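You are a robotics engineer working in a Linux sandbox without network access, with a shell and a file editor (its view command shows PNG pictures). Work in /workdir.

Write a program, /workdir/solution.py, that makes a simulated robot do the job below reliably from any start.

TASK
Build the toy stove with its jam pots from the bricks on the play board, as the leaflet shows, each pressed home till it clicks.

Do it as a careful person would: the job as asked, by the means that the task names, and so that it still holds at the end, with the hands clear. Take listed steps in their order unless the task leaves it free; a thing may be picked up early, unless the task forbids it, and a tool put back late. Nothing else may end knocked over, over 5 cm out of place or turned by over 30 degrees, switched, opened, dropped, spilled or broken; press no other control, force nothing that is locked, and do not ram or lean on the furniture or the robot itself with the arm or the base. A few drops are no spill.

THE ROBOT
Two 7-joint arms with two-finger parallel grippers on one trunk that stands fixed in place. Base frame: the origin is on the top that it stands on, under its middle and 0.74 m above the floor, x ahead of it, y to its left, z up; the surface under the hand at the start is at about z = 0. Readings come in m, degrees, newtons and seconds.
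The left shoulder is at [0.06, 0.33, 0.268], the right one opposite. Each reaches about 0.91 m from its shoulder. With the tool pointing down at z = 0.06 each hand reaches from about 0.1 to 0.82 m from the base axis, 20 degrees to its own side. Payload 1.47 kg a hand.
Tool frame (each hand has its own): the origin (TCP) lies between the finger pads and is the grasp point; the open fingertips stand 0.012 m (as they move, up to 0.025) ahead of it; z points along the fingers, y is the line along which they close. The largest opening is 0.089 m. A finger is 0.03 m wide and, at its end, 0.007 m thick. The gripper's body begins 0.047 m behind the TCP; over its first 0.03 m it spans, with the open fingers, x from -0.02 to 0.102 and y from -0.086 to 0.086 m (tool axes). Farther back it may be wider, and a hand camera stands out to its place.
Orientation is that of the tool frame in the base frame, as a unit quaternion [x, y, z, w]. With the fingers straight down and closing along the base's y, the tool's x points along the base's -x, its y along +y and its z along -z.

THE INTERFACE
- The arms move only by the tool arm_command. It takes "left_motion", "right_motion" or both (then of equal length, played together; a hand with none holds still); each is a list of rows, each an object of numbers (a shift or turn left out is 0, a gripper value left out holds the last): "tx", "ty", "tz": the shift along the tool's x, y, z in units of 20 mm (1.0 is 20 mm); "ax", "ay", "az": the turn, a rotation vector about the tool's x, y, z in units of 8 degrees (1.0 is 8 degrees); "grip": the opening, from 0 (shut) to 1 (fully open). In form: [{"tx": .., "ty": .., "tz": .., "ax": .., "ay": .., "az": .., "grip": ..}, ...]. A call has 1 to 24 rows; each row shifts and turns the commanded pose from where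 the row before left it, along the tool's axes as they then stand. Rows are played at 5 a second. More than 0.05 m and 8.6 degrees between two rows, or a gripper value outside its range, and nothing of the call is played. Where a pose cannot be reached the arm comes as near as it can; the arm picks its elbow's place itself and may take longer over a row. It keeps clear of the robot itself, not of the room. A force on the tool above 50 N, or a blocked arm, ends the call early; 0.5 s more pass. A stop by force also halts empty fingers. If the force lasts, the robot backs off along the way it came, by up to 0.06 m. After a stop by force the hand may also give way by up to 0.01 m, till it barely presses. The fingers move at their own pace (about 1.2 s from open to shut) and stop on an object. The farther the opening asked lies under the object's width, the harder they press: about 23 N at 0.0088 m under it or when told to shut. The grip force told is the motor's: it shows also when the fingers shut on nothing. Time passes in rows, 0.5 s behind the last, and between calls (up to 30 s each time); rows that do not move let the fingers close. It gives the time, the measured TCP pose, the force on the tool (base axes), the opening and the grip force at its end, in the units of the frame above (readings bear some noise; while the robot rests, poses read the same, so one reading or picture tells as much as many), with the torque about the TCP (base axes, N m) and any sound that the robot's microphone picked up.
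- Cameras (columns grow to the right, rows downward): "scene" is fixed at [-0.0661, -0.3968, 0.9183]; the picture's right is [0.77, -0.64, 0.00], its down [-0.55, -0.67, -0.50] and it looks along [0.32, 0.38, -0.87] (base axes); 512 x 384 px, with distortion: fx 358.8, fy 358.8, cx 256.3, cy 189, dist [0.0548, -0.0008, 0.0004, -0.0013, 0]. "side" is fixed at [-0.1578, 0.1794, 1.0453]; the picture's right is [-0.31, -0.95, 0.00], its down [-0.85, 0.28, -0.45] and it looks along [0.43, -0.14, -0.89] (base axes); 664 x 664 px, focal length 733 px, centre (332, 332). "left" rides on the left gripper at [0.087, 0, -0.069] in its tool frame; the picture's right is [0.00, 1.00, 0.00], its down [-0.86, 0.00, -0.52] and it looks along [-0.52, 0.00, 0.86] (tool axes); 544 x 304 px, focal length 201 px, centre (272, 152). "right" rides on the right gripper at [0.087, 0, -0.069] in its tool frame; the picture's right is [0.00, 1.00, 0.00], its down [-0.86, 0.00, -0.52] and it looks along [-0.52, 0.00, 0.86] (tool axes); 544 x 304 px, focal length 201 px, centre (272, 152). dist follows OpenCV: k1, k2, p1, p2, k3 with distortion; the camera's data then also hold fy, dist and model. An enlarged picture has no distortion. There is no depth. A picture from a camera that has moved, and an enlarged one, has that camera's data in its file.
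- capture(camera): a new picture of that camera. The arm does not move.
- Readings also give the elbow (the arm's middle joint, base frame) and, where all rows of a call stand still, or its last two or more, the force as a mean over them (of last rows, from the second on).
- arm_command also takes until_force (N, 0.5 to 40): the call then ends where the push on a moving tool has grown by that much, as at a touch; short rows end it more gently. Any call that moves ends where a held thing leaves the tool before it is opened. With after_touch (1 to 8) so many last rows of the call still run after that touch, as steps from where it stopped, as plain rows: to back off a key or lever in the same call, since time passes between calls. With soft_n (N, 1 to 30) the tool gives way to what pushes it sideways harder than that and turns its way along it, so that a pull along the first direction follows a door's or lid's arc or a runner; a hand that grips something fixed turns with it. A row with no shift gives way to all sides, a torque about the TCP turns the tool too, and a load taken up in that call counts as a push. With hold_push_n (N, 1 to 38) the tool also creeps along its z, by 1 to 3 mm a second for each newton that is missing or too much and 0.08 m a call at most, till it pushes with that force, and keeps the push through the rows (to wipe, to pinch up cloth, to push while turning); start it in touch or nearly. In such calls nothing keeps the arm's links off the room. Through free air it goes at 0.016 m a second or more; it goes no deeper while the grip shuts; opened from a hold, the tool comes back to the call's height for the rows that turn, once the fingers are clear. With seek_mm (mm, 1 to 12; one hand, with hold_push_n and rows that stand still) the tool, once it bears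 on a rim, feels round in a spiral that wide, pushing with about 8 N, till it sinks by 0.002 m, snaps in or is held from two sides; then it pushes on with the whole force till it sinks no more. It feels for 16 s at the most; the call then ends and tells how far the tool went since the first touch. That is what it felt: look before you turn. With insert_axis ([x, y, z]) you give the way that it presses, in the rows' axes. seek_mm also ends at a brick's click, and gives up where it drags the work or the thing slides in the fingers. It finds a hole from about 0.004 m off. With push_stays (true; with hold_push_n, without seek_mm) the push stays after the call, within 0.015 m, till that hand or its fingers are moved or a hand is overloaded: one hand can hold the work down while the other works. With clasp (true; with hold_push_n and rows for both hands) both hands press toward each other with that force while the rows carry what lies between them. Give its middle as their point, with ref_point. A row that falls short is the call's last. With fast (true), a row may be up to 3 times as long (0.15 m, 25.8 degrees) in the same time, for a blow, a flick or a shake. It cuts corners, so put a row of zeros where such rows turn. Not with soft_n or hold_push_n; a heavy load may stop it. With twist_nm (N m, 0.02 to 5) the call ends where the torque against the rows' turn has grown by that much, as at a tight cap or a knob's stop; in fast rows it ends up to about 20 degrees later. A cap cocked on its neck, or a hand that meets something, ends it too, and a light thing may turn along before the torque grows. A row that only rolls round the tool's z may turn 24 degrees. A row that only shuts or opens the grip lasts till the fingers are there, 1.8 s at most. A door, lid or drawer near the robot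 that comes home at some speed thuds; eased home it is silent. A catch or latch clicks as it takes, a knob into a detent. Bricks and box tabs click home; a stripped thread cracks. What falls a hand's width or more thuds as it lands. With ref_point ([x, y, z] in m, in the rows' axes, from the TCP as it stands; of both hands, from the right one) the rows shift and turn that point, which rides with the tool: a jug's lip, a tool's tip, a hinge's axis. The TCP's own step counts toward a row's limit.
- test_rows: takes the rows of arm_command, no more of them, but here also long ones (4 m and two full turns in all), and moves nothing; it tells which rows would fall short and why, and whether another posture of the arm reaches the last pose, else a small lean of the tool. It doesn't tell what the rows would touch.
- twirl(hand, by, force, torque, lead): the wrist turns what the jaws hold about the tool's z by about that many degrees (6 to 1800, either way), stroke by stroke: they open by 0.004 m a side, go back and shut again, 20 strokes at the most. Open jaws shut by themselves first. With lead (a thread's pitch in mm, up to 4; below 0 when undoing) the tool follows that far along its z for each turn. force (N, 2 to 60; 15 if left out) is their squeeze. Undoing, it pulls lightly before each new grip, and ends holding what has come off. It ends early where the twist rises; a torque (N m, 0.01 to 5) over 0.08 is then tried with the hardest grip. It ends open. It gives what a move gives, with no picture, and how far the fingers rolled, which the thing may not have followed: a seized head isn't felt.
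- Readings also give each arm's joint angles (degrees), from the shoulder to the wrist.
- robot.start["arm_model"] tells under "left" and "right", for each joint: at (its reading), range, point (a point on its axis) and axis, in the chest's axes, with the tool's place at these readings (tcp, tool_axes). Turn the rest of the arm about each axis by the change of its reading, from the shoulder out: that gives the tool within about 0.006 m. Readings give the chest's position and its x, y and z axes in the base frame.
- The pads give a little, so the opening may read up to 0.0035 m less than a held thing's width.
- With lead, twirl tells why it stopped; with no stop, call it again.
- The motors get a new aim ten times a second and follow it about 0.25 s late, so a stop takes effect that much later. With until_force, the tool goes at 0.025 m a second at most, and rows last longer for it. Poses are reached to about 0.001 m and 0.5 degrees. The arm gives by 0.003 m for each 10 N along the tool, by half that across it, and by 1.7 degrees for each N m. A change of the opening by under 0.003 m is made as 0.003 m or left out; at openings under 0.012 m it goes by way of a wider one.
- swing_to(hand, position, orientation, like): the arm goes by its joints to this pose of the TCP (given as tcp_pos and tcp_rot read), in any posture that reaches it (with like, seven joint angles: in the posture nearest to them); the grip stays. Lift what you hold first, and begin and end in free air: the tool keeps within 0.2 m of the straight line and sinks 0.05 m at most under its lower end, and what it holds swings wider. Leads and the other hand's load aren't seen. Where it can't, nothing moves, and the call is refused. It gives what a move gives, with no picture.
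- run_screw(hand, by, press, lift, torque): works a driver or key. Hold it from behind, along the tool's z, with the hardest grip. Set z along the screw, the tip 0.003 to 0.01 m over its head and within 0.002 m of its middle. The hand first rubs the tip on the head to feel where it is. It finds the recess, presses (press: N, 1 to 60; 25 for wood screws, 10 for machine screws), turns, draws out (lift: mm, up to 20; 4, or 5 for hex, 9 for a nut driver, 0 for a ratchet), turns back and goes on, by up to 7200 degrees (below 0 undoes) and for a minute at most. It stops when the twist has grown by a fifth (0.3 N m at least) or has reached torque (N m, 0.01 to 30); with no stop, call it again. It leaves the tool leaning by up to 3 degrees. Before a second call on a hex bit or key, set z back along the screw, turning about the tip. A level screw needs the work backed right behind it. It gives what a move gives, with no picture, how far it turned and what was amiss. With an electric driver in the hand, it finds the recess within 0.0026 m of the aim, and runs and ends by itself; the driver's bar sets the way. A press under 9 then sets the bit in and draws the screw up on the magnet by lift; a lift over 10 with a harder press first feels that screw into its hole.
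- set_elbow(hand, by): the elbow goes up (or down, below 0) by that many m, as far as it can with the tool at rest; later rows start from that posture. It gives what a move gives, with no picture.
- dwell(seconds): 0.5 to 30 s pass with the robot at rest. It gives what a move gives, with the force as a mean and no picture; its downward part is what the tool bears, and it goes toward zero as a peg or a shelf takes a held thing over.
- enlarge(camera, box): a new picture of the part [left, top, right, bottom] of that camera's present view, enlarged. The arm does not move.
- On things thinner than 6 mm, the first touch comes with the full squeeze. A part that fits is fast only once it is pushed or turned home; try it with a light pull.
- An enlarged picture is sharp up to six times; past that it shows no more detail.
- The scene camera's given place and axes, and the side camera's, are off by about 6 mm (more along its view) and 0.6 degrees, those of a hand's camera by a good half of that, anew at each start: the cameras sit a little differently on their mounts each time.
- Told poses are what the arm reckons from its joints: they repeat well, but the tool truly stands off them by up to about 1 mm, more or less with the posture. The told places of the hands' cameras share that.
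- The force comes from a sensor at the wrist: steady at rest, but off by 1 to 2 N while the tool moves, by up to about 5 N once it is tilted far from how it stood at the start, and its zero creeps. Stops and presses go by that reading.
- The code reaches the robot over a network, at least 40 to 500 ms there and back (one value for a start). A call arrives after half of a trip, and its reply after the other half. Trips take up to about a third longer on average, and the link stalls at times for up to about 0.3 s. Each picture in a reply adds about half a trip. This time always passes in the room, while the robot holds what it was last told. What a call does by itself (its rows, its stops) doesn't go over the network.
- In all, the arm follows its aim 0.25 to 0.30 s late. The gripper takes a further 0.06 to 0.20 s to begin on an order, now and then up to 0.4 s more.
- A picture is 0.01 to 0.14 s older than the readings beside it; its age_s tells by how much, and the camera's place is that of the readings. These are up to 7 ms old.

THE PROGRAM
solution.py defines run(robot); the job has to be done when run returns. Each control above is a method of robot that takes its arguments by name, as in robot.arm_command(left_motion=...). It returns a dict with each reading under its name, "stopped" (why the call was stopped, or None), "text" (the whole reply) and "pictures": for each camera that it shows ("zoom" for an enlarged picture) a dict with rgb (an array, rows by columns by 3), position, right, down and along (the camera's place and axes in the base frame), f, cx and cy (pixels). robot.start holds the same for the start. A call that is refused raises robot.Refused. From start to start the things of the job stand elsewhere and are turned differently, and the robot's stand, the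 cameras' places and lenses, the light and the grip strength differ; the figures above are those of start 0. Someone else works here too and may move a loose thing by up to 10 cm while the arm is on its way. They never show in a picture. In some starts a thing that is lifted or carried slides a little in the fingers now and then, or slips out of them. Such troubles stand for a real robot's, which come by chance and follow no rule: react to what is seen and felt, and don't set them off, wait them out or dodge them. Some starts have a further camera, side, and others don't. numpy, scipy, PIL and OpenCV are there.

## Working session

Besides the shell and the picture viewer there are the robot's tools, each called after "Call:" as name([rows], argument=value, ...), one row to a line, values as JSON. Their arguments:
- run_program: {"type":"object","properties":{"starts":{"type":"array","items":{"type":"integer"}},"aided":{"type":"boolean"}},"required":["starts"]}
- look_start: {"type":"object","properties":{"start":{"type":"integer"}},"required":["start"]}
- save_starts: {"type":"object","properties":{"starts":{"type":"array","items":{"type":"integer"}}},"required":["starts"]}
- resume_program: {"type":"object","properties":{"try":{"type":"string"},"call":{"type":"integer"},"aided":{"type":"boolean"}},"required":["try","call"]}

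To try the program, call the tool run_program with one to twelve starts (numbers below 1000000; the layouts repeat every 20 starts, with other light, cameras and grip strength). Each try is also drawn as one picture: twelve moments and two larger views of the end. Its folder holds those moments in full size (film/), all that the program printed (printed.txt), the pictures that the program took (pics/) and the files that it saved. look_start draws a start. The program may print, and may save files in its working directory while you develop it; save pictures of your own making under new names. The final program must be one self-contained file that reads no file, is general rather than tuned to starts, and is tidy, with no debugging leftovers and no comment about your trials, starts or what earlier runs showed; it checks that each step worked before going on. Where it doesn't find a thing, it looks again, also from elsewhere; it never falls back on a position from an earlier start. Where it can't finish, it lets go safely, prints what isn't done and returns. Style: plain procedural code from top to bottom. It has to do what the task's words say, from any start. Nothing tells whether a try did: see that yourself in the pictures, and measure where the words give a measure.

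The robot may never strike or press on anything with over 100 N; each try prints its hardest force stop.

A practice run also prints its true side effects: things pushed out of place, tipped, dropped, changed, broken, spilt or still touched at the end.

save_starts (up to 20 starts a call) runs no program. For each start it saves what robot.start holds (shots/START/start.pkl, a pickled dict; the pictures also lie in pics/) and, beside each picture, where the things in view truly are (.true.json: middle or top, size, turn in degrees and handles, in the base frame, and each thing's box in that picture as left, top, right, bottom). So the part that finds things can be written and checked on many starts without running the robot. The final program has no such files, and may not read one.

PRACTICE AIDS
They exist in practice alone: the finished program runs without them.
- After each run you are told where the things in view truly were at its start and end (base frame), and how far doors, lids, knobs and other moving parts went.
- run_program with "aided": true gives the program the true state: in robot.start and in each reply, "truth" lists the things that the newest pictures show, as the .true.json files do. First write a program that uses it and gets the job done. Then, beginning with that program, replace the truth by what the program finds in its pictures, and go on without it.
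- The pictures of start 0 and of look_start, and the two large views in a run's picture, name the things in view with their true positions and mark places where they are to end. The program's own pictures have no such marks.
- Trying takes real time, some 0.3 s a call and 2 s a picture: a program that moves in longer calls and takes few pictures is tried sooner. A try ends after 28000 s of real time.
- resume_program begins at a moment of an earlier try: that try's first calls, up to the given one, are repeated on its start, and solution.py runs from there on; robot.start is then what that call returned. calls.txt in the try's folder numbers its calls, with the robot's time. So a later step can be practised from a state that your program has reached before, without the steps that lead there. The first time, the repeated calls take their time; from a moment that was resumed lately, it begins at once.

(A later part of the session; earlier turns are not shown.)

View /workdir/v/a.png

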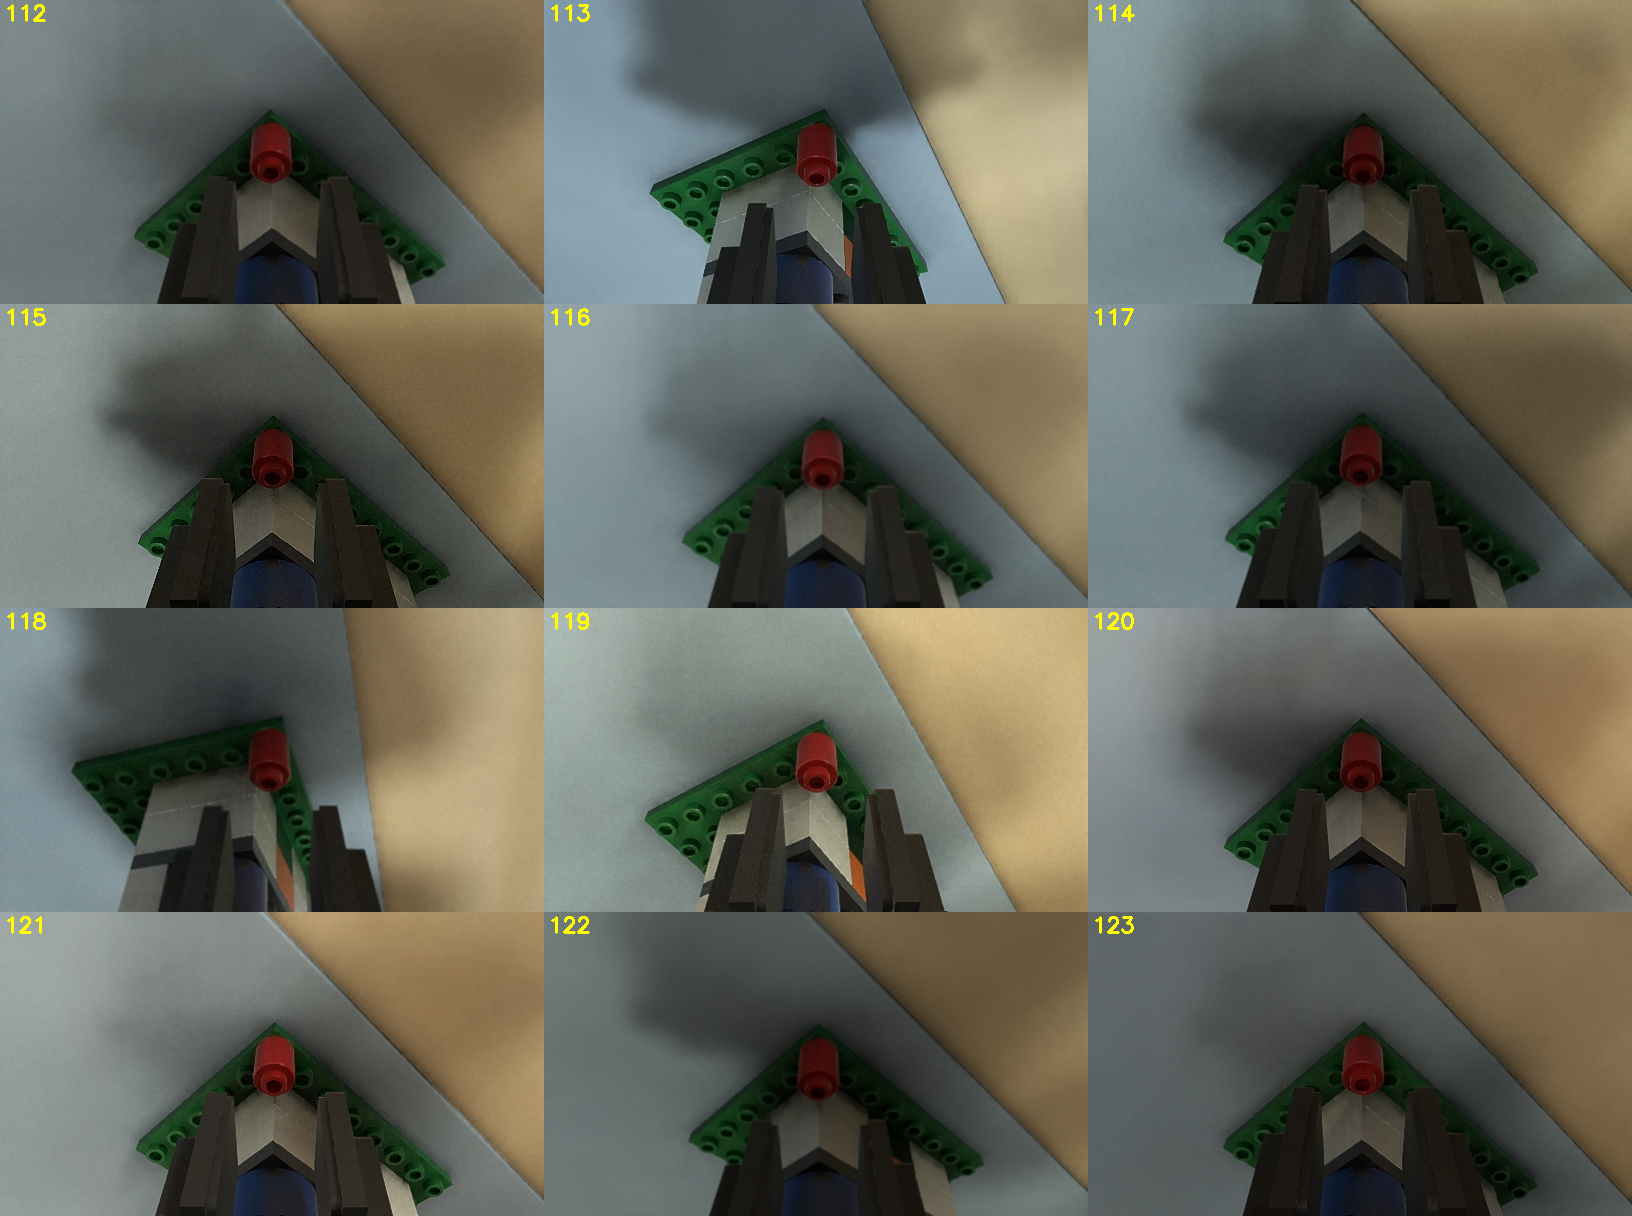

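View /workdir/runs/046_start119/film.png

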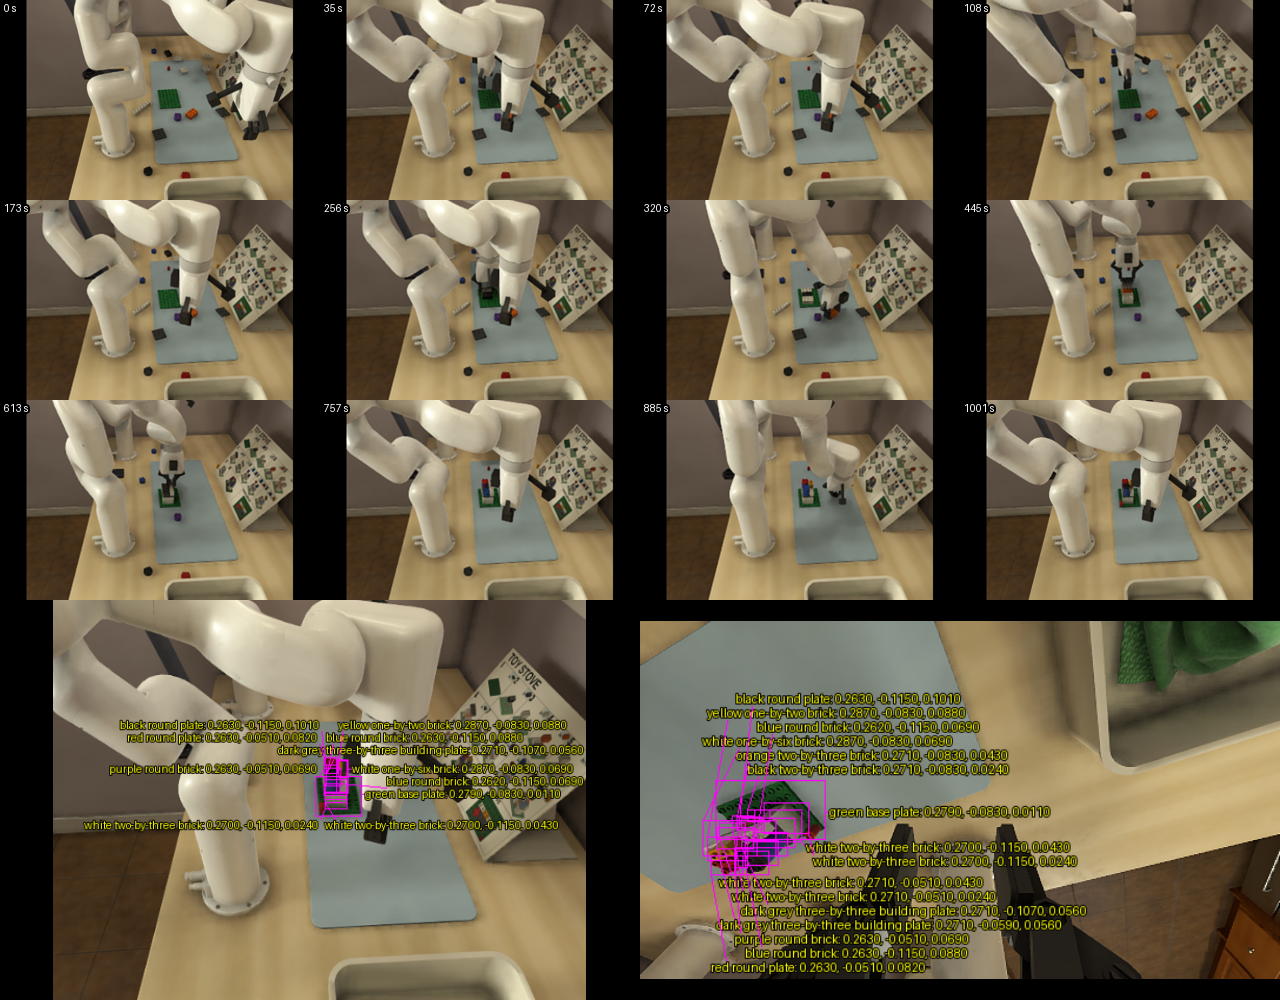

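Call:
run_program(starts=[124,125,126,127,128,129,130,131,132,133,134,135])

```text
start 124: the program ran to its end; ended at 870 s after 578 calls; force stops 0; side effects: none; picture: runs/047_start124/film.png
truly, at the start (base frame, m): green base plate middle [0.278, 0.059, 0.011], turned -88.0 degrees; white two-by-three brick middle [0.184, 0.307, 0.015], turned 10.0 degrees; white two-by-three brick middle [0.24, 0.254, 0.018], turned -166.0 degrees; orange two-by-three brick middle [0.424, 0.074, 0.018], turned -112.0 degrees; white two-by-three brick middle [0.284, 0.407, 0.016], turned 179.0 degrees; white two-by-three brick middle [0.505, 0.231, 0.017], turned -141.0 degrees; dark grey three-by-three building plate middle [0.411, -0.036, 0.011], turned -122.0 degrees; dark grey three-by-three building plate middle [0.143, -0.021, 0.005], turned 180.0 degrees; white one-by-six brick middle [0.298, -0.183, 0.018], turned -176.0 degrees; purple round brick middle [0.21, -0.263, 0.018], turned -32.0 degrees; blue round brick middle [0.399, 0.198, 0.018], turned 166.0 degrees; red round plate middle [0.152, -0.121, 0.005], turned -43.0 degrees; blue round brick middle [0.593, 0.362, 0.012], turned -151.0 degrees; yellow one-by-two brick middle [0.35, 0.219, 0.018], turned 169.0 degrees; black round plate middle [0.35, -0.293, 0.008], turned -63.0 degrees; red round brick middle [0.517, 0.335, 0.012], turned -169.0 degrees
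truly, at the end (base frame, m): green base plate middle [0.276, 0.059, 0.011], turned -88.0 degrees; black two-by-three brick middle [0.268, 0.059, 0.024], turned 2.0 degrees; white two-by-three brick middle [0.269, 0.027, 0.043], turned 2.0 degrees; white two-by-three brick middle [0.269, 0.027, 0.024], turned -178.0 degrees; orange two-by-three brick middle [0.268, 0.059, 0.043], turned -178.0 degrees; white two-by-three brick middle [0.267, 0.091, 0.024], turned 2.0 degrees; white two-by-three brick middle [0.267, 0.091, 0.043], turned -178.0 degrees; dark grey three-by-three building plate middle [0.267, 0.083, 0.056], turned 2.0 degrees; dark grey three-by-three building plate middle [0.269, 0.035, 0.056], turned -88.0 degrees; white one-by-six brick middle [0.284, 0.059, 0.069], turned -88.0 degrees; blue round brick middle [0.261, 0.027, 0.069], turned 2.0 degrees; red round plate middle [0.259, 0.09, 0.082], turned -88.0 degrees; blue round brick middle [0.261, 0.026, 0.088], turned -88.0 degrees; yellow one-by-two brick middle [0.284, 0.059, 0.088], turned 92.0 degrees; black round plate middle [0.261, 0.027, 0.101], turned -88.0 degrees; red round brick middle [0.238, 0.002, 0.024], turned -43.0 degrees
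16 of 16 bricks are built in.

start 125: the program ran to its end; ended at 971 s after 652 calls; force stops 0; side effects: none; picture: runs/047_start125/film.png
truly, at the start (base frame, m): green base plate middle [0.278, 0.009, 0.011], turned -88.0 degrees; black two-by-three brick middle [0.472, 0.089, 0.018], turned -86.0 degrees; white two-by-three brick middle [0.383, 0.286, 0.018], turned 159.0 degrees; white two-by-three brick middle [0.389, 0.111, 0.018], turned 73.0 degrees; orange two-by-three brick middle [0.421, -0.313, 0.018], turned 163.0 degrees; white two-by-three brick middle [0.226, 0.33, 0.018], turned -156.0 degrees; white two-by-three brick middle [0.262, 0.178, 0.018], turned 9.0 degrees; dark grey three-by-three building plate middle [0.392, -0.199, 0.011], turned 88.0 degrees; dark grey three-by-three building plate middle [0.304, -0.168, 0.011], turned 152.0 degrees; white one-by-six brick middle [0.274, -0.284, 0.018], turned 64.0 degrees; purple round brick middle [0.195, -0.408, 0.012], turned 39.0 degrees; blue round brick middle [0.405, 0.036, 0.018], turned -171.0 degrees; red round plate middle [0.115, -0.165, 0.005], turned -142.0 degrees; blue round brick middle [0.514, 0.287, 0.015], turned -124.0 degrees; yellow one-by-two brick middle [0.166, 0.043, 0.012], turned -60.0 degrees; black round plate middle [0.148, -0.076, 0.005], turned 92.0 degrees
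truly, at the end (base frame, m): green base plate middle [0.277, 0.009, 0.011], turned -88.0 degrees; black two-by-three brick middle [0.269, 0.009, 0.024], turned 2.0 degrees; white two-by-three brick middle [0.268, 0.041, 0.024], turned 2.0 degrees; white two-by-three brick middle [0.271, -0.023, 0.024], turned 2.0 degrees; orange two-by-three brick middle [0.269, 0.009, 0.043], turned 2.0 degrees; white two-by-three brick middle [0.271, -0.023, 0.043], turned -178.0 degrees; white two-by-three brick middle [0.268, 0.041, 0.043], turned 2.0 degrees; dark grey three-by-three building plate middle [0.27, -0.015, 0.056], turned -88.0 degrees; dark grey three-by-three building plate middle [0.269, 0.033, 0.056], turned -88.0 degrees; white one-by-six brick middle [0.285, 0.01, 0.069], turned 92.0 degrees; purple round brick middle [0.26, 0.041, 0.069], turned 92.0 degrees; blue round brick middle [0.263, -0.023, 0.069], turned 2.0 degrees; red round plate middle [0.26, 0.041, 0.082], turned -88.0 degrees; blue round brick middle [0.263, -0.023, 0.088], turned -178.0 degrees; yellow one-by-two brick middle [0.286, 0.01, 0.088], turned -88.0 degrees; black round plate middle [0.263, -0.023, 0.101], turned -178.0 degrees
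Slipped out of the fingers: red small round brick
16 of 16 bricks are built in.

start 126: the program ran to its end; ended at 896 s after 625 calls; force stops 0; side effects: none; picture: runs/047_start126/film.png
truly, at the start (base frame, m): green base plate middle [0.278, 0.159, 0.011], turned -88.0 degrees; black two-by-three brick middle [0.076, 0.467, 0.012], turned -101.0 degrees; white two-by-three brick middle [0.376, 0.278, 0.018], turned 146.0 degrees; white two-by-three brick middle [0.215, 0.311, 0.018], turned -7.0 degrees; orange two-by-three brick middle [0.472, -0.001, 0.018], turned -11.0 degrees; white two-by-three brick middle [0.414, 0.392, 0.018], turned -22.0 degrees; white two-by-three brick middle [0.636, 0.48, 0.012], turned -148.0 degrees; dark grey three-by-three building plate middle [0.473, 0.113, 0.011], turned 23.0 degrees; dark grey three-by-three building plate middle [0.229, -0.04, 0.011], turned 111.0 degrees; white one-by-six brick middle [0.096, -0.086, 0.012], turned 166.0 degrees; purple round brick middle [0.265, -0.241, 0.012], turned 158.0 degrees; blue round brick middle [0.469, 0.275, 0.018], turned -152.0 degrees; red round plate middle [0.176, 0.074, 0.005], turned -1.0 degrees; blue round brick middle [0.292, 0.553, 0.012], turned -88.0 degrees; black round plate middle [0.3, -0.023, 0.011], turned 100.0 degrees; red round brick middle [0.494, 0.367, 0.018], turned 75.0 degrees
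truly, at the end (base frame, m): green base plate middle [0.277, 0.16, 0.011], turned -90.0 degrees; black two-by-three brick middle [0.269, 0.16, 0.024], turned -180.0 degrees; white two-by-three brick middle [0.269, 0.128, 0.024], turned 0.0 degrees; white two-by-three brick middle [0.269, 0.128, 0.043], turned 0.0 degrees; orange two-by-three brick middle [0.269, 0.16, 0.043], turned 0.0 degrees; white two-by-three brick middle [0.268, 0.192, 0.024], turned -180.0 degrees; white two-by-three brick middle [0.269, 0.192, 0.043], turned -180.0 degrees; dark grey three-by-three building plate middle [0.269, 0.184, 0.056], turned 0.0 degrees; dark grey three-by-three building plate middle [0.269, 0.136, 0.056], turned -180.0 degrees; white one-by-six brick middle [0.285, 0.16, 0.069], turned -90.0 degrees; purple round brick middle [0.261, 0.192, 0.069], turned 90.0 degrees; blue round brick middle [0.261, 0.128, 0.069], turned -90.0 degrees; red round plate middle [0.261, 0.192, 0.082], turned 0.0 degrees; blue round brick middle [0.261, 0.128, 0.088], turned -180.0 degrees; yellow one-by-two brick middle [0.285, 0.16, 0.088], turned 91.0 degrees; black round plate middle [0.261, 0.128, 0.101], turned 0.0 degrees
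16 of 16 bricks are built in.

start 127: the program ran to its end; ended at 908 s after 664 calls; force stops 0; side effects: none; picture: runs/047_start127/film.png
truly, at the start (base frame, m): green base plate middle [0.278, 0.259, 0.011], turned -88.0 degrees; black two-by-three brick middle [0.263, 0.653, 0.012], turned -160.0 degrees; white two-by-three brick middle [0.238, 0.493, 0.018], turned -64.0 degrees; white two-by-three brick middle [0.365, 0.39, 0.018], turned -100.0 degrees; orange two-by-three brick middle [0.513, 0.357, 0.016], turned -150.0 degrees; white two-by-three brick middle [0.438, 0.542, 0.018], turned -34.0 degrees; white two-by-three brick middle [0.554, 0.61, 0.012], turned 116.0 degrees; dark grey three-by-three building plate middle [0.455, 0.115, 0.011], turned 81.0 degrees; dark grey three-by-three building plate middle [0.302, 0.137, 0.011], turned -174.0 degrees; white one-by-six brick middle [0.1, 0.153, 0.012], turned 148.0 degrees; purple round brick middle [0.26, 0.058, 0.018], turned -88.0 degrees; blue round brick middle [0.29, 0.569, 0.018], turned 158.0 degrees; red round plate middle [0.08, 0.046, 0.005], turned 1.0 degrees; blue round brick middle [0.417, 0.716, 0.012], turned 0.0 degrees; yellow one-by-two brick middle [0.167, 0.484, 0.012], turned 127.0 degrees; black round plate middle [0.1, -0.047, 0.005], turned 20.0 degrees
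truly, at the end (base frame, m): green base plate middle [0.275, 0.261, 0.011], turned -90.0 degrees; black two-by-three brick middle [0.267, 0.261, 0.024], turned 180.0 degrees; white two-by-three brick middle [0.267, 0.293, 0.043], turned 180.0 degrees; white two-by-three brick middle [0.267, 0.293, 0.024], turned 0.0 degrees; orange two-by-three brick middle [0.267, 0.261, 0.043], turned 0.0 degrees; white two-by-three brick middle [0.267, 0.229, 0.024], turned 180.0 degrees; white two-by-three brick middle [0.267, 0.229, 0.043], turned 180.0 degrees; dark grey three-by-three building plate middle [0.267, 0.237, 0.056], turned 90.0 degrees; dark grey three-by-three building plate middle [0.267, 0.285, 0.056], turned -90.0 degrees; white one-by-six brick middle [0.283, 0.261, 0.069], turned 90.0 degrees; purple round brick middle [0.259, 0.293, 0.069], turned 180.0 degrees; blue round brick middle [0.259, 0.229, 0.069], turned 0.0 degrees; red round plate middle [0.259, 0.293, 0.082], turned -90.0 degrees; blue round brick middle [0.259, 0.229, 0.088], turned 90.0 degrees; yellow one-by-two brick middle [0.283, 0.261, 0.088], turned 89.0 degrees; black round plate middle [0.259, 0.229, 0.101], turned 90.0 degrees
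Slipped out of the fingers: white 2x3 brick
16 of 16 bricks are built in.

start 128: the program ran to its end; ended at 1018 s after 640 calls; force stops 0; side effects: none; picture: runs/047_start128/film.png
truly, at the start (base frame, m): green base plate middle [0.278, 0.009, 0.011], turned -88.0 degrees; black two-by-three brick middle [0.252, 0.157, 0.018], turned -146.0 degrees; white two-by-three brick middle [0.427, -0.11, 0.018], turned -130.0 degrees; white two-by-three brick middle [0.326, 0.468, 0.012], turned 101.0 degrees; orange two-by-three brick middle [0.434, 0.143, 0.018], turned 36.0 degrees; white two-by-three brick middle [0.328, 0.37, 0.015], turned -118.0 degrees; white two-by-three brick middle [0.448, 0.214, 0.018], turned 177.0 degrees; dark grey three-by-three building plate middle [0.438, -0.21, 0.011], turned 51.0 degrees; dark grey three-by-three building plate middle [0.293, -0.204, 0.011], turned -31.0 degrees; white one-by-six brick middle [0.208, -0.114, 0.018], turned -149.0 degrees; purple round brick middle [0.248, -0.394, 0.012], turned 120.0 degrees; blue round brick middle [0.019, 0.231, 0.012], turned 137.0 degrees; red round plate middle [0.337, -0.378, 0.005], turned 94.0 degrees; blue round brick middle [0.123, 0.174, 0.012], turned -149.0 degrees; yellow one-by-two brick middle [0.518, 0.112, 0.008], turned 63.0 degrees; black round plate middle [0.103, -0.208, 0.005], turned 16.0 degrees
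truly, at the end (base frame, m): green base plate middle [0.275, 0.012, 0.011], turned -88.0 degrees; black two-by-three brick middle [0.267, 0.011, 0.024], turned -178.0 degrees; white two-by-three brick middle [0.266, 0.043, 0.024], turned -178.0 degrees; white two-by-three brick middle [0.268, -0.021, 0.043], turned 2.0 degrees; orange two-by-three brick middle [0.267, 0.011, 0.043], turned 2.0 degrees; white two-by-three brick middle [0.268, -0.021, 0.024], turned -178.0 degrees; white two-by-three brick middle [0.266, 0.043, 0.043], turned 2.0 degrees; dark grey three-by-three building plate middle [0.268, -0.012, 0.056], turned -178.0 degrees; dark grey three-by-three building plate middle [0.267, 0.036, 0.056], turned 92.0 degrees; white one-by-six brick middle [0.283, 0.012, 0.069], turned -88.0 degrees; purple round brick middle [0.258, 0.043, 0.069], turned 92.0 degrees; blue round brick middle [0.26, -0.021, 0.088], turned -88.0 degrees; red round plate middle [0.258, 0.043, 0.082], turned -178.0 degrees; blue round brick middle [0.26, -0.021, 0.069], turned 92.0 degrees; yellow one-by-two brick middle [0.283, 0.012, 0.088], turned -88.0 degrees; black round plate middle [0.26, -0.02, 0.101], turned -178.0 degrees
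16 of 16 bricks are built in.

start 129: the program ran to its end; ended at 979 s after 675 calls; force stops 0; side effects: none; picture: runs/047_start129/film.png
truly, at the start (base frame, m): green base plate middle [0.281, -0.06, 0.011], turned -88.0 degrees; black two-by-three brick middle [0.368, 0.076, 0.018], turned -82.0 degrees; white two-by-three brick middle [0.136, 0.155, 0.012], turned -22.0 degrees; white two-by-three brick middle [0.305, 0.252, 0.018], turned -158.0 degrees; orange two-by-three brick middle [0.453, -0.261, 0.018], turned 7.0 degrees; white two-by-three brick middle [0.441, 0.253, 0.018], turned 4.0 degrees; white two-by-three brick middle [0.492, 0.038, 0.018], turned -27.0 degrees; dark grey three-by-three building plate middle [0.407, -0.327, 0.011], turned -137.0 degrees; dark grey three-by-three building plate middle [0.052, -0.154, 0.005], turned -81.0 degrees; white one-by-six brick middle [0.163, -0.107, 0.015], turned 2.0 degrees; purple round brick middle [0.235, -0.375, 0.018], turned -55.0 degrees; blue round brick middle [0.423, -0.122, 0.018], turned -142.0 degrees; red round plate middle [0.303, -0.171, 0.011], turned -148.0 degrees; blue round brick middle [0.433, 0.367, 0.012], turned -94.0 degrees; yellow one-by-two brick middle [0.161, -0.037, 0.012], turned -10.0 degrees; black round plate middle [0.329, -0.439, 0.005], turned -94.0 degrees
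truly, at the end (base frame, m): green base plate middle [0.277, -0.06, 0.011], turned -89.0 degrees; black two-by-three brick middle [0.269, -0.061, 0.024], turned -179.0 degrees; white two-by-three brick middle [0.269, -0.093, 0.043], turned -179.0 degrees; white two-by-three brick middle [0.268, -0.029, 0.024], turned -179.0 degrees; orange two-by-three brick middle [0.269, -0.061, 0.043], turned 1.0 degrees; white two-by-three brick middle [0.269, -0.093, 0.024], turned 1.0 degrees; white two-by-three brick middle [0.268, -0.029, 0.043], turned -179.0 degrees; dark grey three-by-three building plate middle [0.268, -0.036, 0.056], turned 1.0 degrees; dark grey three-by-three building plate middle [0.269, -0.084, 0.056], turned -179.0 degrees; white one-by-six brick middle [0.285, -0.06, 0.069], turned 91.0 degrees; purple round brick middle [0.26, -0.029, 0.069], turned 91.0 degrees; blue round brick middle [0.261, -0.093, 0.069], turned 91.0 degrees; red round plate middle [0.26, -0.028, 0.082], turned 91.0 degrees; blue round brick middle [0.261, -0.093, 0.088], turned -179.0 degrees; yellow one-by-two brick middle [0.285, -0.06, 0.088], turned -89.0 degrees; black round plate middle [0.261, -0.093, 0.101], turned -179.0 degrees
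16 of 16 bricks are built in.

start 130: the program ran to its end; ended at 893 s after 662 calls; force stops 0; side effects: none; picture: runs/047_start130/film.png
truly, at the start (base frame, m): green base plate middle [0.286, -0.084, 0.011], turned -87.0 degrees; black two-by-three brick middle [0.452, 0.064, 0.018], turned -60.0 degrees; white two-by-three brick middle [0.422, 0.147, 0.018], turned -149.0 degrees; white two-by-three brick middle [0.394, 0.274, 0.015], turned 86.0 degrees; orange two-by-three brick middle [0.435, -0.37, 0.018], turned -132.0 degrees; white two-by-three brick middle [0.279, 0.34, 0.012], turned 91.0 degrees; white two-by-three brick middle [0.285, 0.196, 0.018], turned 111.0 degrees; dark grey three-by-three building plate middle [0.469, -0.138, 0.011], turned 176.0 degrees; dark grey three-by-three building plate middle [0.314, -0.197, 0.011], turned -3.0 degrees; white one-by-six brick middle [0.151, -0.247, 0.012], turned -156.0 degrees; purple round brick middle [0.129, -0.168, 0.012], turned -51.0 degrees; blue round brick middle [0.16, -0.055, 0.012], turned 56.0 degrees; red round plate middle [0.258, -0.319, 0.011], turned 167.0 degrees; blue round brick middle [0.067, 0.159, 0.012], turned 94.0 degrees; yellow one-by-two brick middle [0.155, 0.05, 0.012], turned -5.0 degrees; black round plate middle [0.17, -0.464, 0.005], turned -66.0 degrees
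truly, at the end (base frame, m): green base plate middle [0.287, -0.084, 0.011], turned -88.0 degrees; black two-by-three brick middle [0.279, -0.084, 0.024], turned -178.0 degrees; white two-by-three brick middle [0.28, -0.116, 0.024], turned -178.0 degrees; white two-by-three brick middle [0.278, -0.052, 0.043], turned 1.0 degrees; orange two-by-three brick middle [0.279, -0.084, 0.043], turned 2.0 degrees; white two-by-three brick middle [0.28, -0.116, 0.043], turned 2.0 degrees; white two-by-three brick middle [0.278, -0.052, 0.024], turned 2.0 degrees; dark grey three-by-three building plate middle [0.28, -0.108, 0.056], turned -178.0 degrees; dark grey three-by-three building plate middle [0.279, -0.06, 0.056], turned 1.0 degrees; white one-by-six brick middle [0.295, -0.083, 0.069], turned 92.0 degrees; purple round brick middle [0.27, -0.052, 0.069], turned 92.0 degrees; blue round brick middle [0.272, -0.116, 0.069], turned 91.0 degrees; red round plate middle [0.27, -0.052, 0.082], turned 92.0 degrees; blue round brick middle [0.272, -0.116, 0.088], turned 1.0 degrees; yellow one-by-two brick middle [0.295, -0.083, 0.088], turned -89.0 degrees; black round plate middle [0.272, -0.116, 0.101], turned -179.0 degrees
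16 of 16 bricks are built in.

start 131: the program ran to its end; ended at 1122 s after 735 calls; force stops 0; side effects: none; picture: runs/047_start131/film.png
truly, at the start (base frame, m): green base plate middle [0.228, 0.209, 0.011], turned -88.0 degrees; black two-by-three brick middle [0.224, 0.615, 0.012], turned -169.0 degrees; white two-by-three brick middle [0.463, 0.49, 0.015], turned 101.0 degrees; white two-by-three brick middle [0.239, 0.35, 0.018], turned -101.0 degrees; orange two-by-three brick middle [0.399, 0.252, 0.018], turned 75.0 degrees; white two-by-three brick middle [0.393, 0.143, 0.018], turned -121.0 degrees; white two-by-three brick middle [0.458, 0.412, 0.016], turned 176.0 degrees; dark grey three-by-three building plate middle [0.407, -0.064, 0.011], turned -144.0 degrees; dark grey three-by-three building plate middle [0.079, 0.131, 0.005], turned -87.0 degrees; white one-by-six brick middle [0.253, 0.063, 0.018], turned 75.0 degrees; purple round brick middle [0.111, -0.087, 0.012], turned -111.0 degrees; blue round brick middle [0.312, 0.479, 0.018], turned -39.0 degrees; red round plate middle [0.192, -0.122, 0.011], turned -23.0 degrees; blue round brick middle [0.34, 0.558, 0.015], turned 7.0 degrees; yellow one-by-two brick middle [0.17, 0.406, 0.018], turned -167.0 degrees; black round plate middle [0.158, -0.011, 0.011], turned 169.0 degrees
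truly, at the end (base frame, m): green base plate middle [0.221, 0.205, 0.011], turned -91.0 degrees; black two-by-three brick middle [0.213, 0.206, 0.024], turned 179.0 degrees; white two-by-three brick middle [0.213, 0.174, 0.024], turned -1.0 degrees; white two-by-three brick middle [0.214, 0.238, 0.043], turned -1.0 degrees; orange two-by-three brick middle [0.213, 0.206, 0.043], turned -1.0 degrees; white two-by-three brick middle [0.214, 0.238, 0.024], turned 179.0 degrees; white two-by-three brick middle [0.213, 0.174, 0.043], turned -1.0 degrees; dark grey three-by-three building plate middle [0.214, 0.23, 0.056], turned -1.0 degrees; dark grey three-by-three building plate middle [0.213, 0.182, 0.056], turned 179.0 degrees; white one-by-six brick middle [0.23, 0.205, 0.069], turned 89.0 degrees; purple round brick middle [0.206, 0.238, 0.069], turned -91.0 degrees; blue round brick middle [0.205, 0.174, 0.069], turned 179.0 degrees; red round plate middle [0.206, 0.238, 0.082], turned 179.0 degrees; blue round brick middle [0.205, 0.174, 0.088], turned -91.0 degrees; yellow one-by-two brick middle [0.23, 0.205, 0.088], turned 89.0 degrees; black round plate middle [0.205, 0.174, 0.101], turned -91.0 degrees
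Slipped out of the fingers: grey 3x3 plate
16 of 16 bricks are built in.

start 132: the program ran to its end; ended at 795 s after 590 calls; force stops 0; side effects: none; picture: runs/047_start132/film.png
truly, at the start (base frame, m): green base plate middle [0.278, 0.059, 0.011], turned -88.0 degrees; black two-by-three brick middle [0.505, 0.18, 0.017], turned -91.0 degrees; white two-by-three brick middle [0.223, 0.173, 0.018], turned 123.0 degrees; white two-by-three brick middle [0.421, 0.376, 0.018], turned 114.0 degrees; orange two-by-three brick middle [0.353, -0.344, 0.012], turned 166.0 degrees; white two-by-three brick middle [0.487, 0.31, 0.018], turned 87.0 degrees; white two-by-three brick middle [0.599, 0.332, 0.012], turned -119.0 degrees; dark grey three-by-three building plate middle [0.371, 0.122, 0.011], turned -164.0 degrees; dark grey three-by-three building plate middle [0.335, -0.072, 0.011], turned -153.0 degrees; white one-by-six brick middle [0.198, -0.266, 0.017], turned 3.0 degrees; purple round brick middle [0.143, -0.113, 0.012], turned -61.0 degrees; blue round brick middle [0.493, 0.014, 0.018], turned -58.0 degrees; red round plate middle [0.21, -0.108, 0.011], turned -75.0 degrees; blue round brick middle [0.273, 0.49, 0.012], turned 86.0 degrees; yellow one-by-two brick middle [0.205, 0.476, 0.012], turned 22.0 degrees; black round plate middle [0.078, -0.14, 0.005], turned 8.0 degrees
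truly, at the end (base frame, m): green base plate middle [0.275, 0.059, 0.011], turned -89.0 degrees; black two-by-three brick middle [0.267, 0.059, 0.024], turned -179.0 degrees; white two-by-three brick middle [0.267, 0.091, 0.043], turned -179.0 degrees; white two-by-three brick middle [0.267, 0.091, 0.024], turned 1.0 degrees; orange two-by-three brick middle [0.267, 0.059, 0.043], turned -179.0 degrees; white two-by-three brick middle [0.267, 0.027, 0.024], turned 1.0 degrees; white two-by-three brick middle [0.267, 0.027, 0.043], turned 1.0 degrees; dark grey three-by-three building plate middle [0.267, 0.083, 0.056], turned 91.0 degrees; dark grey three-by-three building plate middle [0.267, 0.035, 0.056], turned 1.0 degrees; white one-by-six brick middle [0.283, 0.059, 0.069], turned -89.0 degrees; purple round brick middle [0.259, 0.091, 0.069], turned 91.0 degrees; blue round brick middle [0.259, 0.027, 0.088], turned -89.0 degrees; red round plate middle [0.259, 0.091, 0.082], turned -179.0 degrees; blue round brick middle [0.259, 0.027, 0.069], turned 1.0 degrees; yellow one-by-two brick middle [0.283, 0.059, 0.088], turned -90.0 degrees; black round plate middle [0.26, 0.027, 0.101], turned 1.0 degrees
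16 of 16 bricks are built in.

start 133: the program ran to its end; ended at 1026 s after 673 calls; force stops 0; side effects: none; picture: runs/047_start133/film.png
truly, at the start (base frame, m): green base plate middle [0.278, 0.259, 0.011], turned -88.0 degrees; black two-by-three brick middle [0.13, 0.429, 0.012], turned 87.0 degrees; white two-by-three brick middle [0.313, 0.67, 0.012], turned -101.0 degrees; white two-by-three brick middle [0.131, 0.639, 0.012], turned -157.0 degrees; orange two-by-three brick middle [0.481, 0.19, 0.018], turned 62.0 degrees; white two-by-three brick middle [0.155, 0.556, 0.012], turned -126.0 degrees; white two-by-three brick middle [0.521, 0.445, 0.015], turned -72.0 degrees; dark grey three-by-three building plate middle [0.427, 0.274, 0.011], turned -77.0 degrees; dark grey three-by-three building plate middle [0.305, 0.062, 0.011], turned 142.0 degrees; white one-by-six brick middle [0.185, 0.064, 0.016], turned 126.0 degrees; purple round brick middle [0.137, 0.161, 0.012], turned 110.0 degrees; blue round brick middle [0.225, 0.482, 0.018], turned -117.0 degrees; red round plate middle [0.159, -0.053, 0.005], turned 144.0 degrees; blue round brick middle [0.398, 0.659, 0.012], turned -92.0 degrees; yellow one-by-two brick middle [0.36, 0.404, 0.018], turned -28.0 degrees; black round plate middle [0.234, -0.152, 0.005], turned -113.0 degrees
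truly, at the end (base frame, m): green base plate middle [0.277, 0.257, 0.011], turned -88.0 degrees; black two-by-three brick middle [0.269, 0.257, 0.024], turned 2.0 degrees; white two-by-three brick middle [0.27, 0.225, 0.024], turned -178.0 degrees; white two-by-three brick middle [0.268, 0.289, 0.024], turned -178.0 degrees; orange two-by-three brick middle [0.269, 0.257, 0.043], turned 2.0 degrees; white two-by-three brick middle [0.268, 0.289, 0.043], turned 2.0 degrees; white two-by-three brick middle [0.27, 0.225, 0.043], turned 2.0 degrees; dark grey three-by-three building plate middle [0.27, 0.233, 0.056], turned -178.0 degrees; dark grey three-by-three building plate middle [0.268, 0.281, 0.056], turned -88.0 degrees; white one-by-six brick middle [0.285, 0.257, 0.069], turned 92.0 degrees; purple round brick middle [0.26, 0.288, 0.069], turned -178.0 degrees; blue round brick middle [0.262, 0.224, 0.088], turned -178.0 degrees; red round plate middle [0.26, 0.289, 0.082], turned 92.0 degrees; blue round brick middle [0.262, 0.224, 0.069], turned -178.0 degrees; yellow one-by-two brick middle [0.285, 0.257, 0.088], turned -88.0 degrees; black round plate middle [0.262, 0.224, 0.101], turned 2.0 degrees
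16 of 16 bricks are built in.

start 134: the program ran to its end; ended at 907 s after 634 calls; force stops 0; side effects: none; picture: runs/047_start134/film.png
truly, at the start (base frame, m): green base plate middle [0.228, 0.109, 0.011], turned -88.0 degrees; black two-by-three brick middle [0.466, 0.122, 0.015], turned -176.0 degrees; white two-by-three brick middle [0.434, 0.344, 0.018], turned 177.0 degrees; white two-by-three brick middle [0.24, 0.235, 0.018], turned -10.0 degrees; orange two-by-three brick middle [0.467, 0.023, 0.015], turned 4.0 degrees; white two-by-three brick middle [0.416, 0.209, 0.018], turned -4.0 degrees; white two-by-three brick middle [0.269, 0.415, 0.018], turned 36.0 degrees; dark grey three-by-three building plate middle [0.387, -0.129, 0.011], turned 35.0 degrees; dark grey three-by-three building plate middle [0.26, -0.073, 0.011], turned 35.0 degrees; white one-by-six brick middle [0.152, -0.032, 0.018], turned -64.0 degrees; purple round brick middle [0.072, -0.125, 0.012], turned 72.0 degrees; red round plate middle [0.184, -0.127, 0.011], turned 177.0 degrees; blue round brick middle [0.326, 0.124, 0.018], turned -144.0 degrees; yellow one-by-two brick middle [0.078, 0.454, 0.012], turned -69.0 degrees; black round plate middle [0.282, -0.199, 0.011], turned 66.0 degrees; red round brick middle [0.184, 0.245, 0.018], turned -5.0 degrees
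truly, at the end (base frame, m): green base plate middle [0.225, 0.109, 0.011], turned -90.0 degrees; black two-by-three brick middle [0.217, 0.109, 0.024], turned 0.0 degrees; white two-by-three brick middle [0.217, 0.077, 0.024], turned 0.0 degrees; white two-by-three brick middle [0.217, 0.077, 0.043], turned 180.0 degrees; orange two-by-three brick middle [0.217, 0.109, 0.043], turned -180.0 degrees; white two-by-three brick middle [0.217, 0.141, 0.024], turned 180.0 degrees; white two-by-three brick middle [0.217, 0.141, 0.043], turned 180.0 degrees; dark grey three-by-three building plate middle [0.217, 0.133, 0.056], turned 180.0 degrees; dark grey three-by-three building plate middle [0.217, 0.085, 0.056], turned 180.0 degrees; white one-by-six brick middle [0.233, 0.109, 0.069], turned -90.0 degrees; purple round brick middle [0.209, 0.141, 0.069], turned 180.0 degrees; blue round brick middle [0.209, 0.077, 0.088], turned 0.0 degrees; red round plate middle [0.209, 0.141, 0.082], turned 90.0 degrees; blue round brick middle [0.209, 0.077, 0.069], turned 90.0 degrees; yellow one-by-two brick middle [0.233, 0.109, 0.088], turned 90.0 degrees; black round plate middle [0.209, 0.077, 0.101], turned 90.0 degrees
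16 of 16 bricks are built in.

start 135: the program ran to its end; ended at 1056 s after 661 calls; force stops 0; side effects: none; picture: runs/047_start135/film.png
truly, at the start (base frame, m): green base plate middle [0.278, 0.159, 0.011], turned -88.0 degrees; white two-by-three brick middle [0.509, 0.165, 0.016], turned 73.0 degrees; white two-by-three brick middle [0.321, 0.478, 0.018], turned -116.0 degrees; orange two-by-three brick middle [0.322, 0.264, 0.018], turned 90.0 degrees; white two-by-three brick middle [0.465, 0.24, 0.018], turned 160.0 degrees; white two-by-three brick middle [0.413, 0.408, 0.018], turned -36.0 degrees; dark grey three-by-three building plate middle [0.461, -0.069, 0.011], turned -1.0 degrees; dark grey three-by-three building plate middle [0.272, -0.051, 0.011], turned -48.0 degrees; white one-by-six brick middle [0.13, 0.107, 0.012], turned 63.0 degrees; purple round brick middle [0.09, 0.018, 0.012], turned 93.0 degrees; blue round brick middle [0.391, 0.154, 0.018], turned 169.0 degrees; red round plate middle [0.222, -0.124, 0.011], turned 69.0 degrees; blue round brick middle [0.373, 0.312, 0.018], turned 144.0 degrees; yellow one-by-two brick middle [0.589, 0.483, 0.012], turned -52.0 degrees; black round plate middle [0.286, 0.055, 0.011], turned -119.0 degrees; red round brick middle [0.151, 0.234, 0.012], turned 90.0 degrees
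truly, at the end (base frame, m): green base plate middle [0.278, 0.16, 0.011], turned -88.0 degrees; white two-by-three brick middle [0.271, 0.127, 0.043], turned -178.0 degrees; white two-by-three brick middle [0.269, 0.191, 0.043], turned -178.0 degrees; orange two-by-three brick middle [0.27, 0.159, 0.043], turned 2.0 degrees; white two-by-three brick middle [0.271, 0.127, 0.024], turned 2.0 degrees; white two-by-three brick middle [0.269, 0.191, 0.024], turned -178.0 degrees; dark grey three-by-three building plate middle [0.271, 0.135, 0.056], turned -178.0 degrees; dark grey three-by-three building plate middle [0.269, 0.183, 0.056], turned 92.0 degrees; white one-by-six brick middle [0.286, 0.16, 0.069], turned -88.0 degrees; purple round brick middle [0.261, 0.191, 0.069], turned -178.0 degrees; blue round brick middle [0.263, 0.127, 0.088], turned 2.0 degrees; red round plate middle [0.261, 0.191, 0.082], turned -88.0 degrees; blue round brick middle [0.263, 0.127, 0.069], turned -178.0 degrees; yellow one-by-two brick middle [0.286, 0.16, 0.088], turned 92.0 degrees; black round plate middle [0.263, 0.127, 0.101], turned 2.0 degrees; red round brick middle [0.24, 0.102, 0.024], turned 9.0 degrees
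16 of 16 bricks are built in.
```

```bash
cd /workdir; md5sum solution.py final_046.py runs/047_start135/solution.py runs/046_start112/solution.py; grep -h Slipped runs/046_*/printed.txt runs/047_*/printed.txt | wc -l; grep -l Slipped runs/046_*/printed.txt runs/047_*/printed.txt | wc -l; grep -nE 'open\(|pickle|truth|start [0-9]|trial|earlier run|print\(' solution.py; python3 - <<'E'
import cv2,glob,numpy as np
ims=[]
for s in range(124,136):
    fs=sorted(f for f in glob.glob(f'runs/047_start{s}/pics/*.png'))
    im=cv2.imread(fs[-1]); cv2.putText(im,str(s),(4,20),0,0.7,(0,255,255),2); ims.append(cv2.resize(im,(544,304)))
cv2.imwrite('v/a.png',np.vstack([np.hstack(ims[i:i+3]) for i in range(0,12,3)]))
E
```

```text
9a481ad7ad9d2c3daa457292cd081830  solution.py
9a481ad7ad9d2c3daa457292cd081830  final_046.py
9a481ad7ad9d2c3daa457292cd081830  runs/047_start135/solution.py
9a481ad7ad9d2c3daa457292cd081830  runs/046_start112/solution.py
12
8
767:def in_the_open(job, hand, tool):
801:        out, back = in_the_open(job, hand, up), in_the_open(job, hand, over)
2227:        job["parking"][hand] = in_the_open(job, hand, parking_pose(job, hand, job["centre"][1] + side * PARKED))
2294:            print("Slipped out of the fingers:", *kind_of(job["held"].pop(hand)))
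2302:        print("The base plate was not found.")
2318:        print("The robot refused a call:", refusal)
2323:    print(len(job["model"]) - 1, "of", len(STEPS), "bricks are built in.")
2325:        print("Not built in:", *kind)
```

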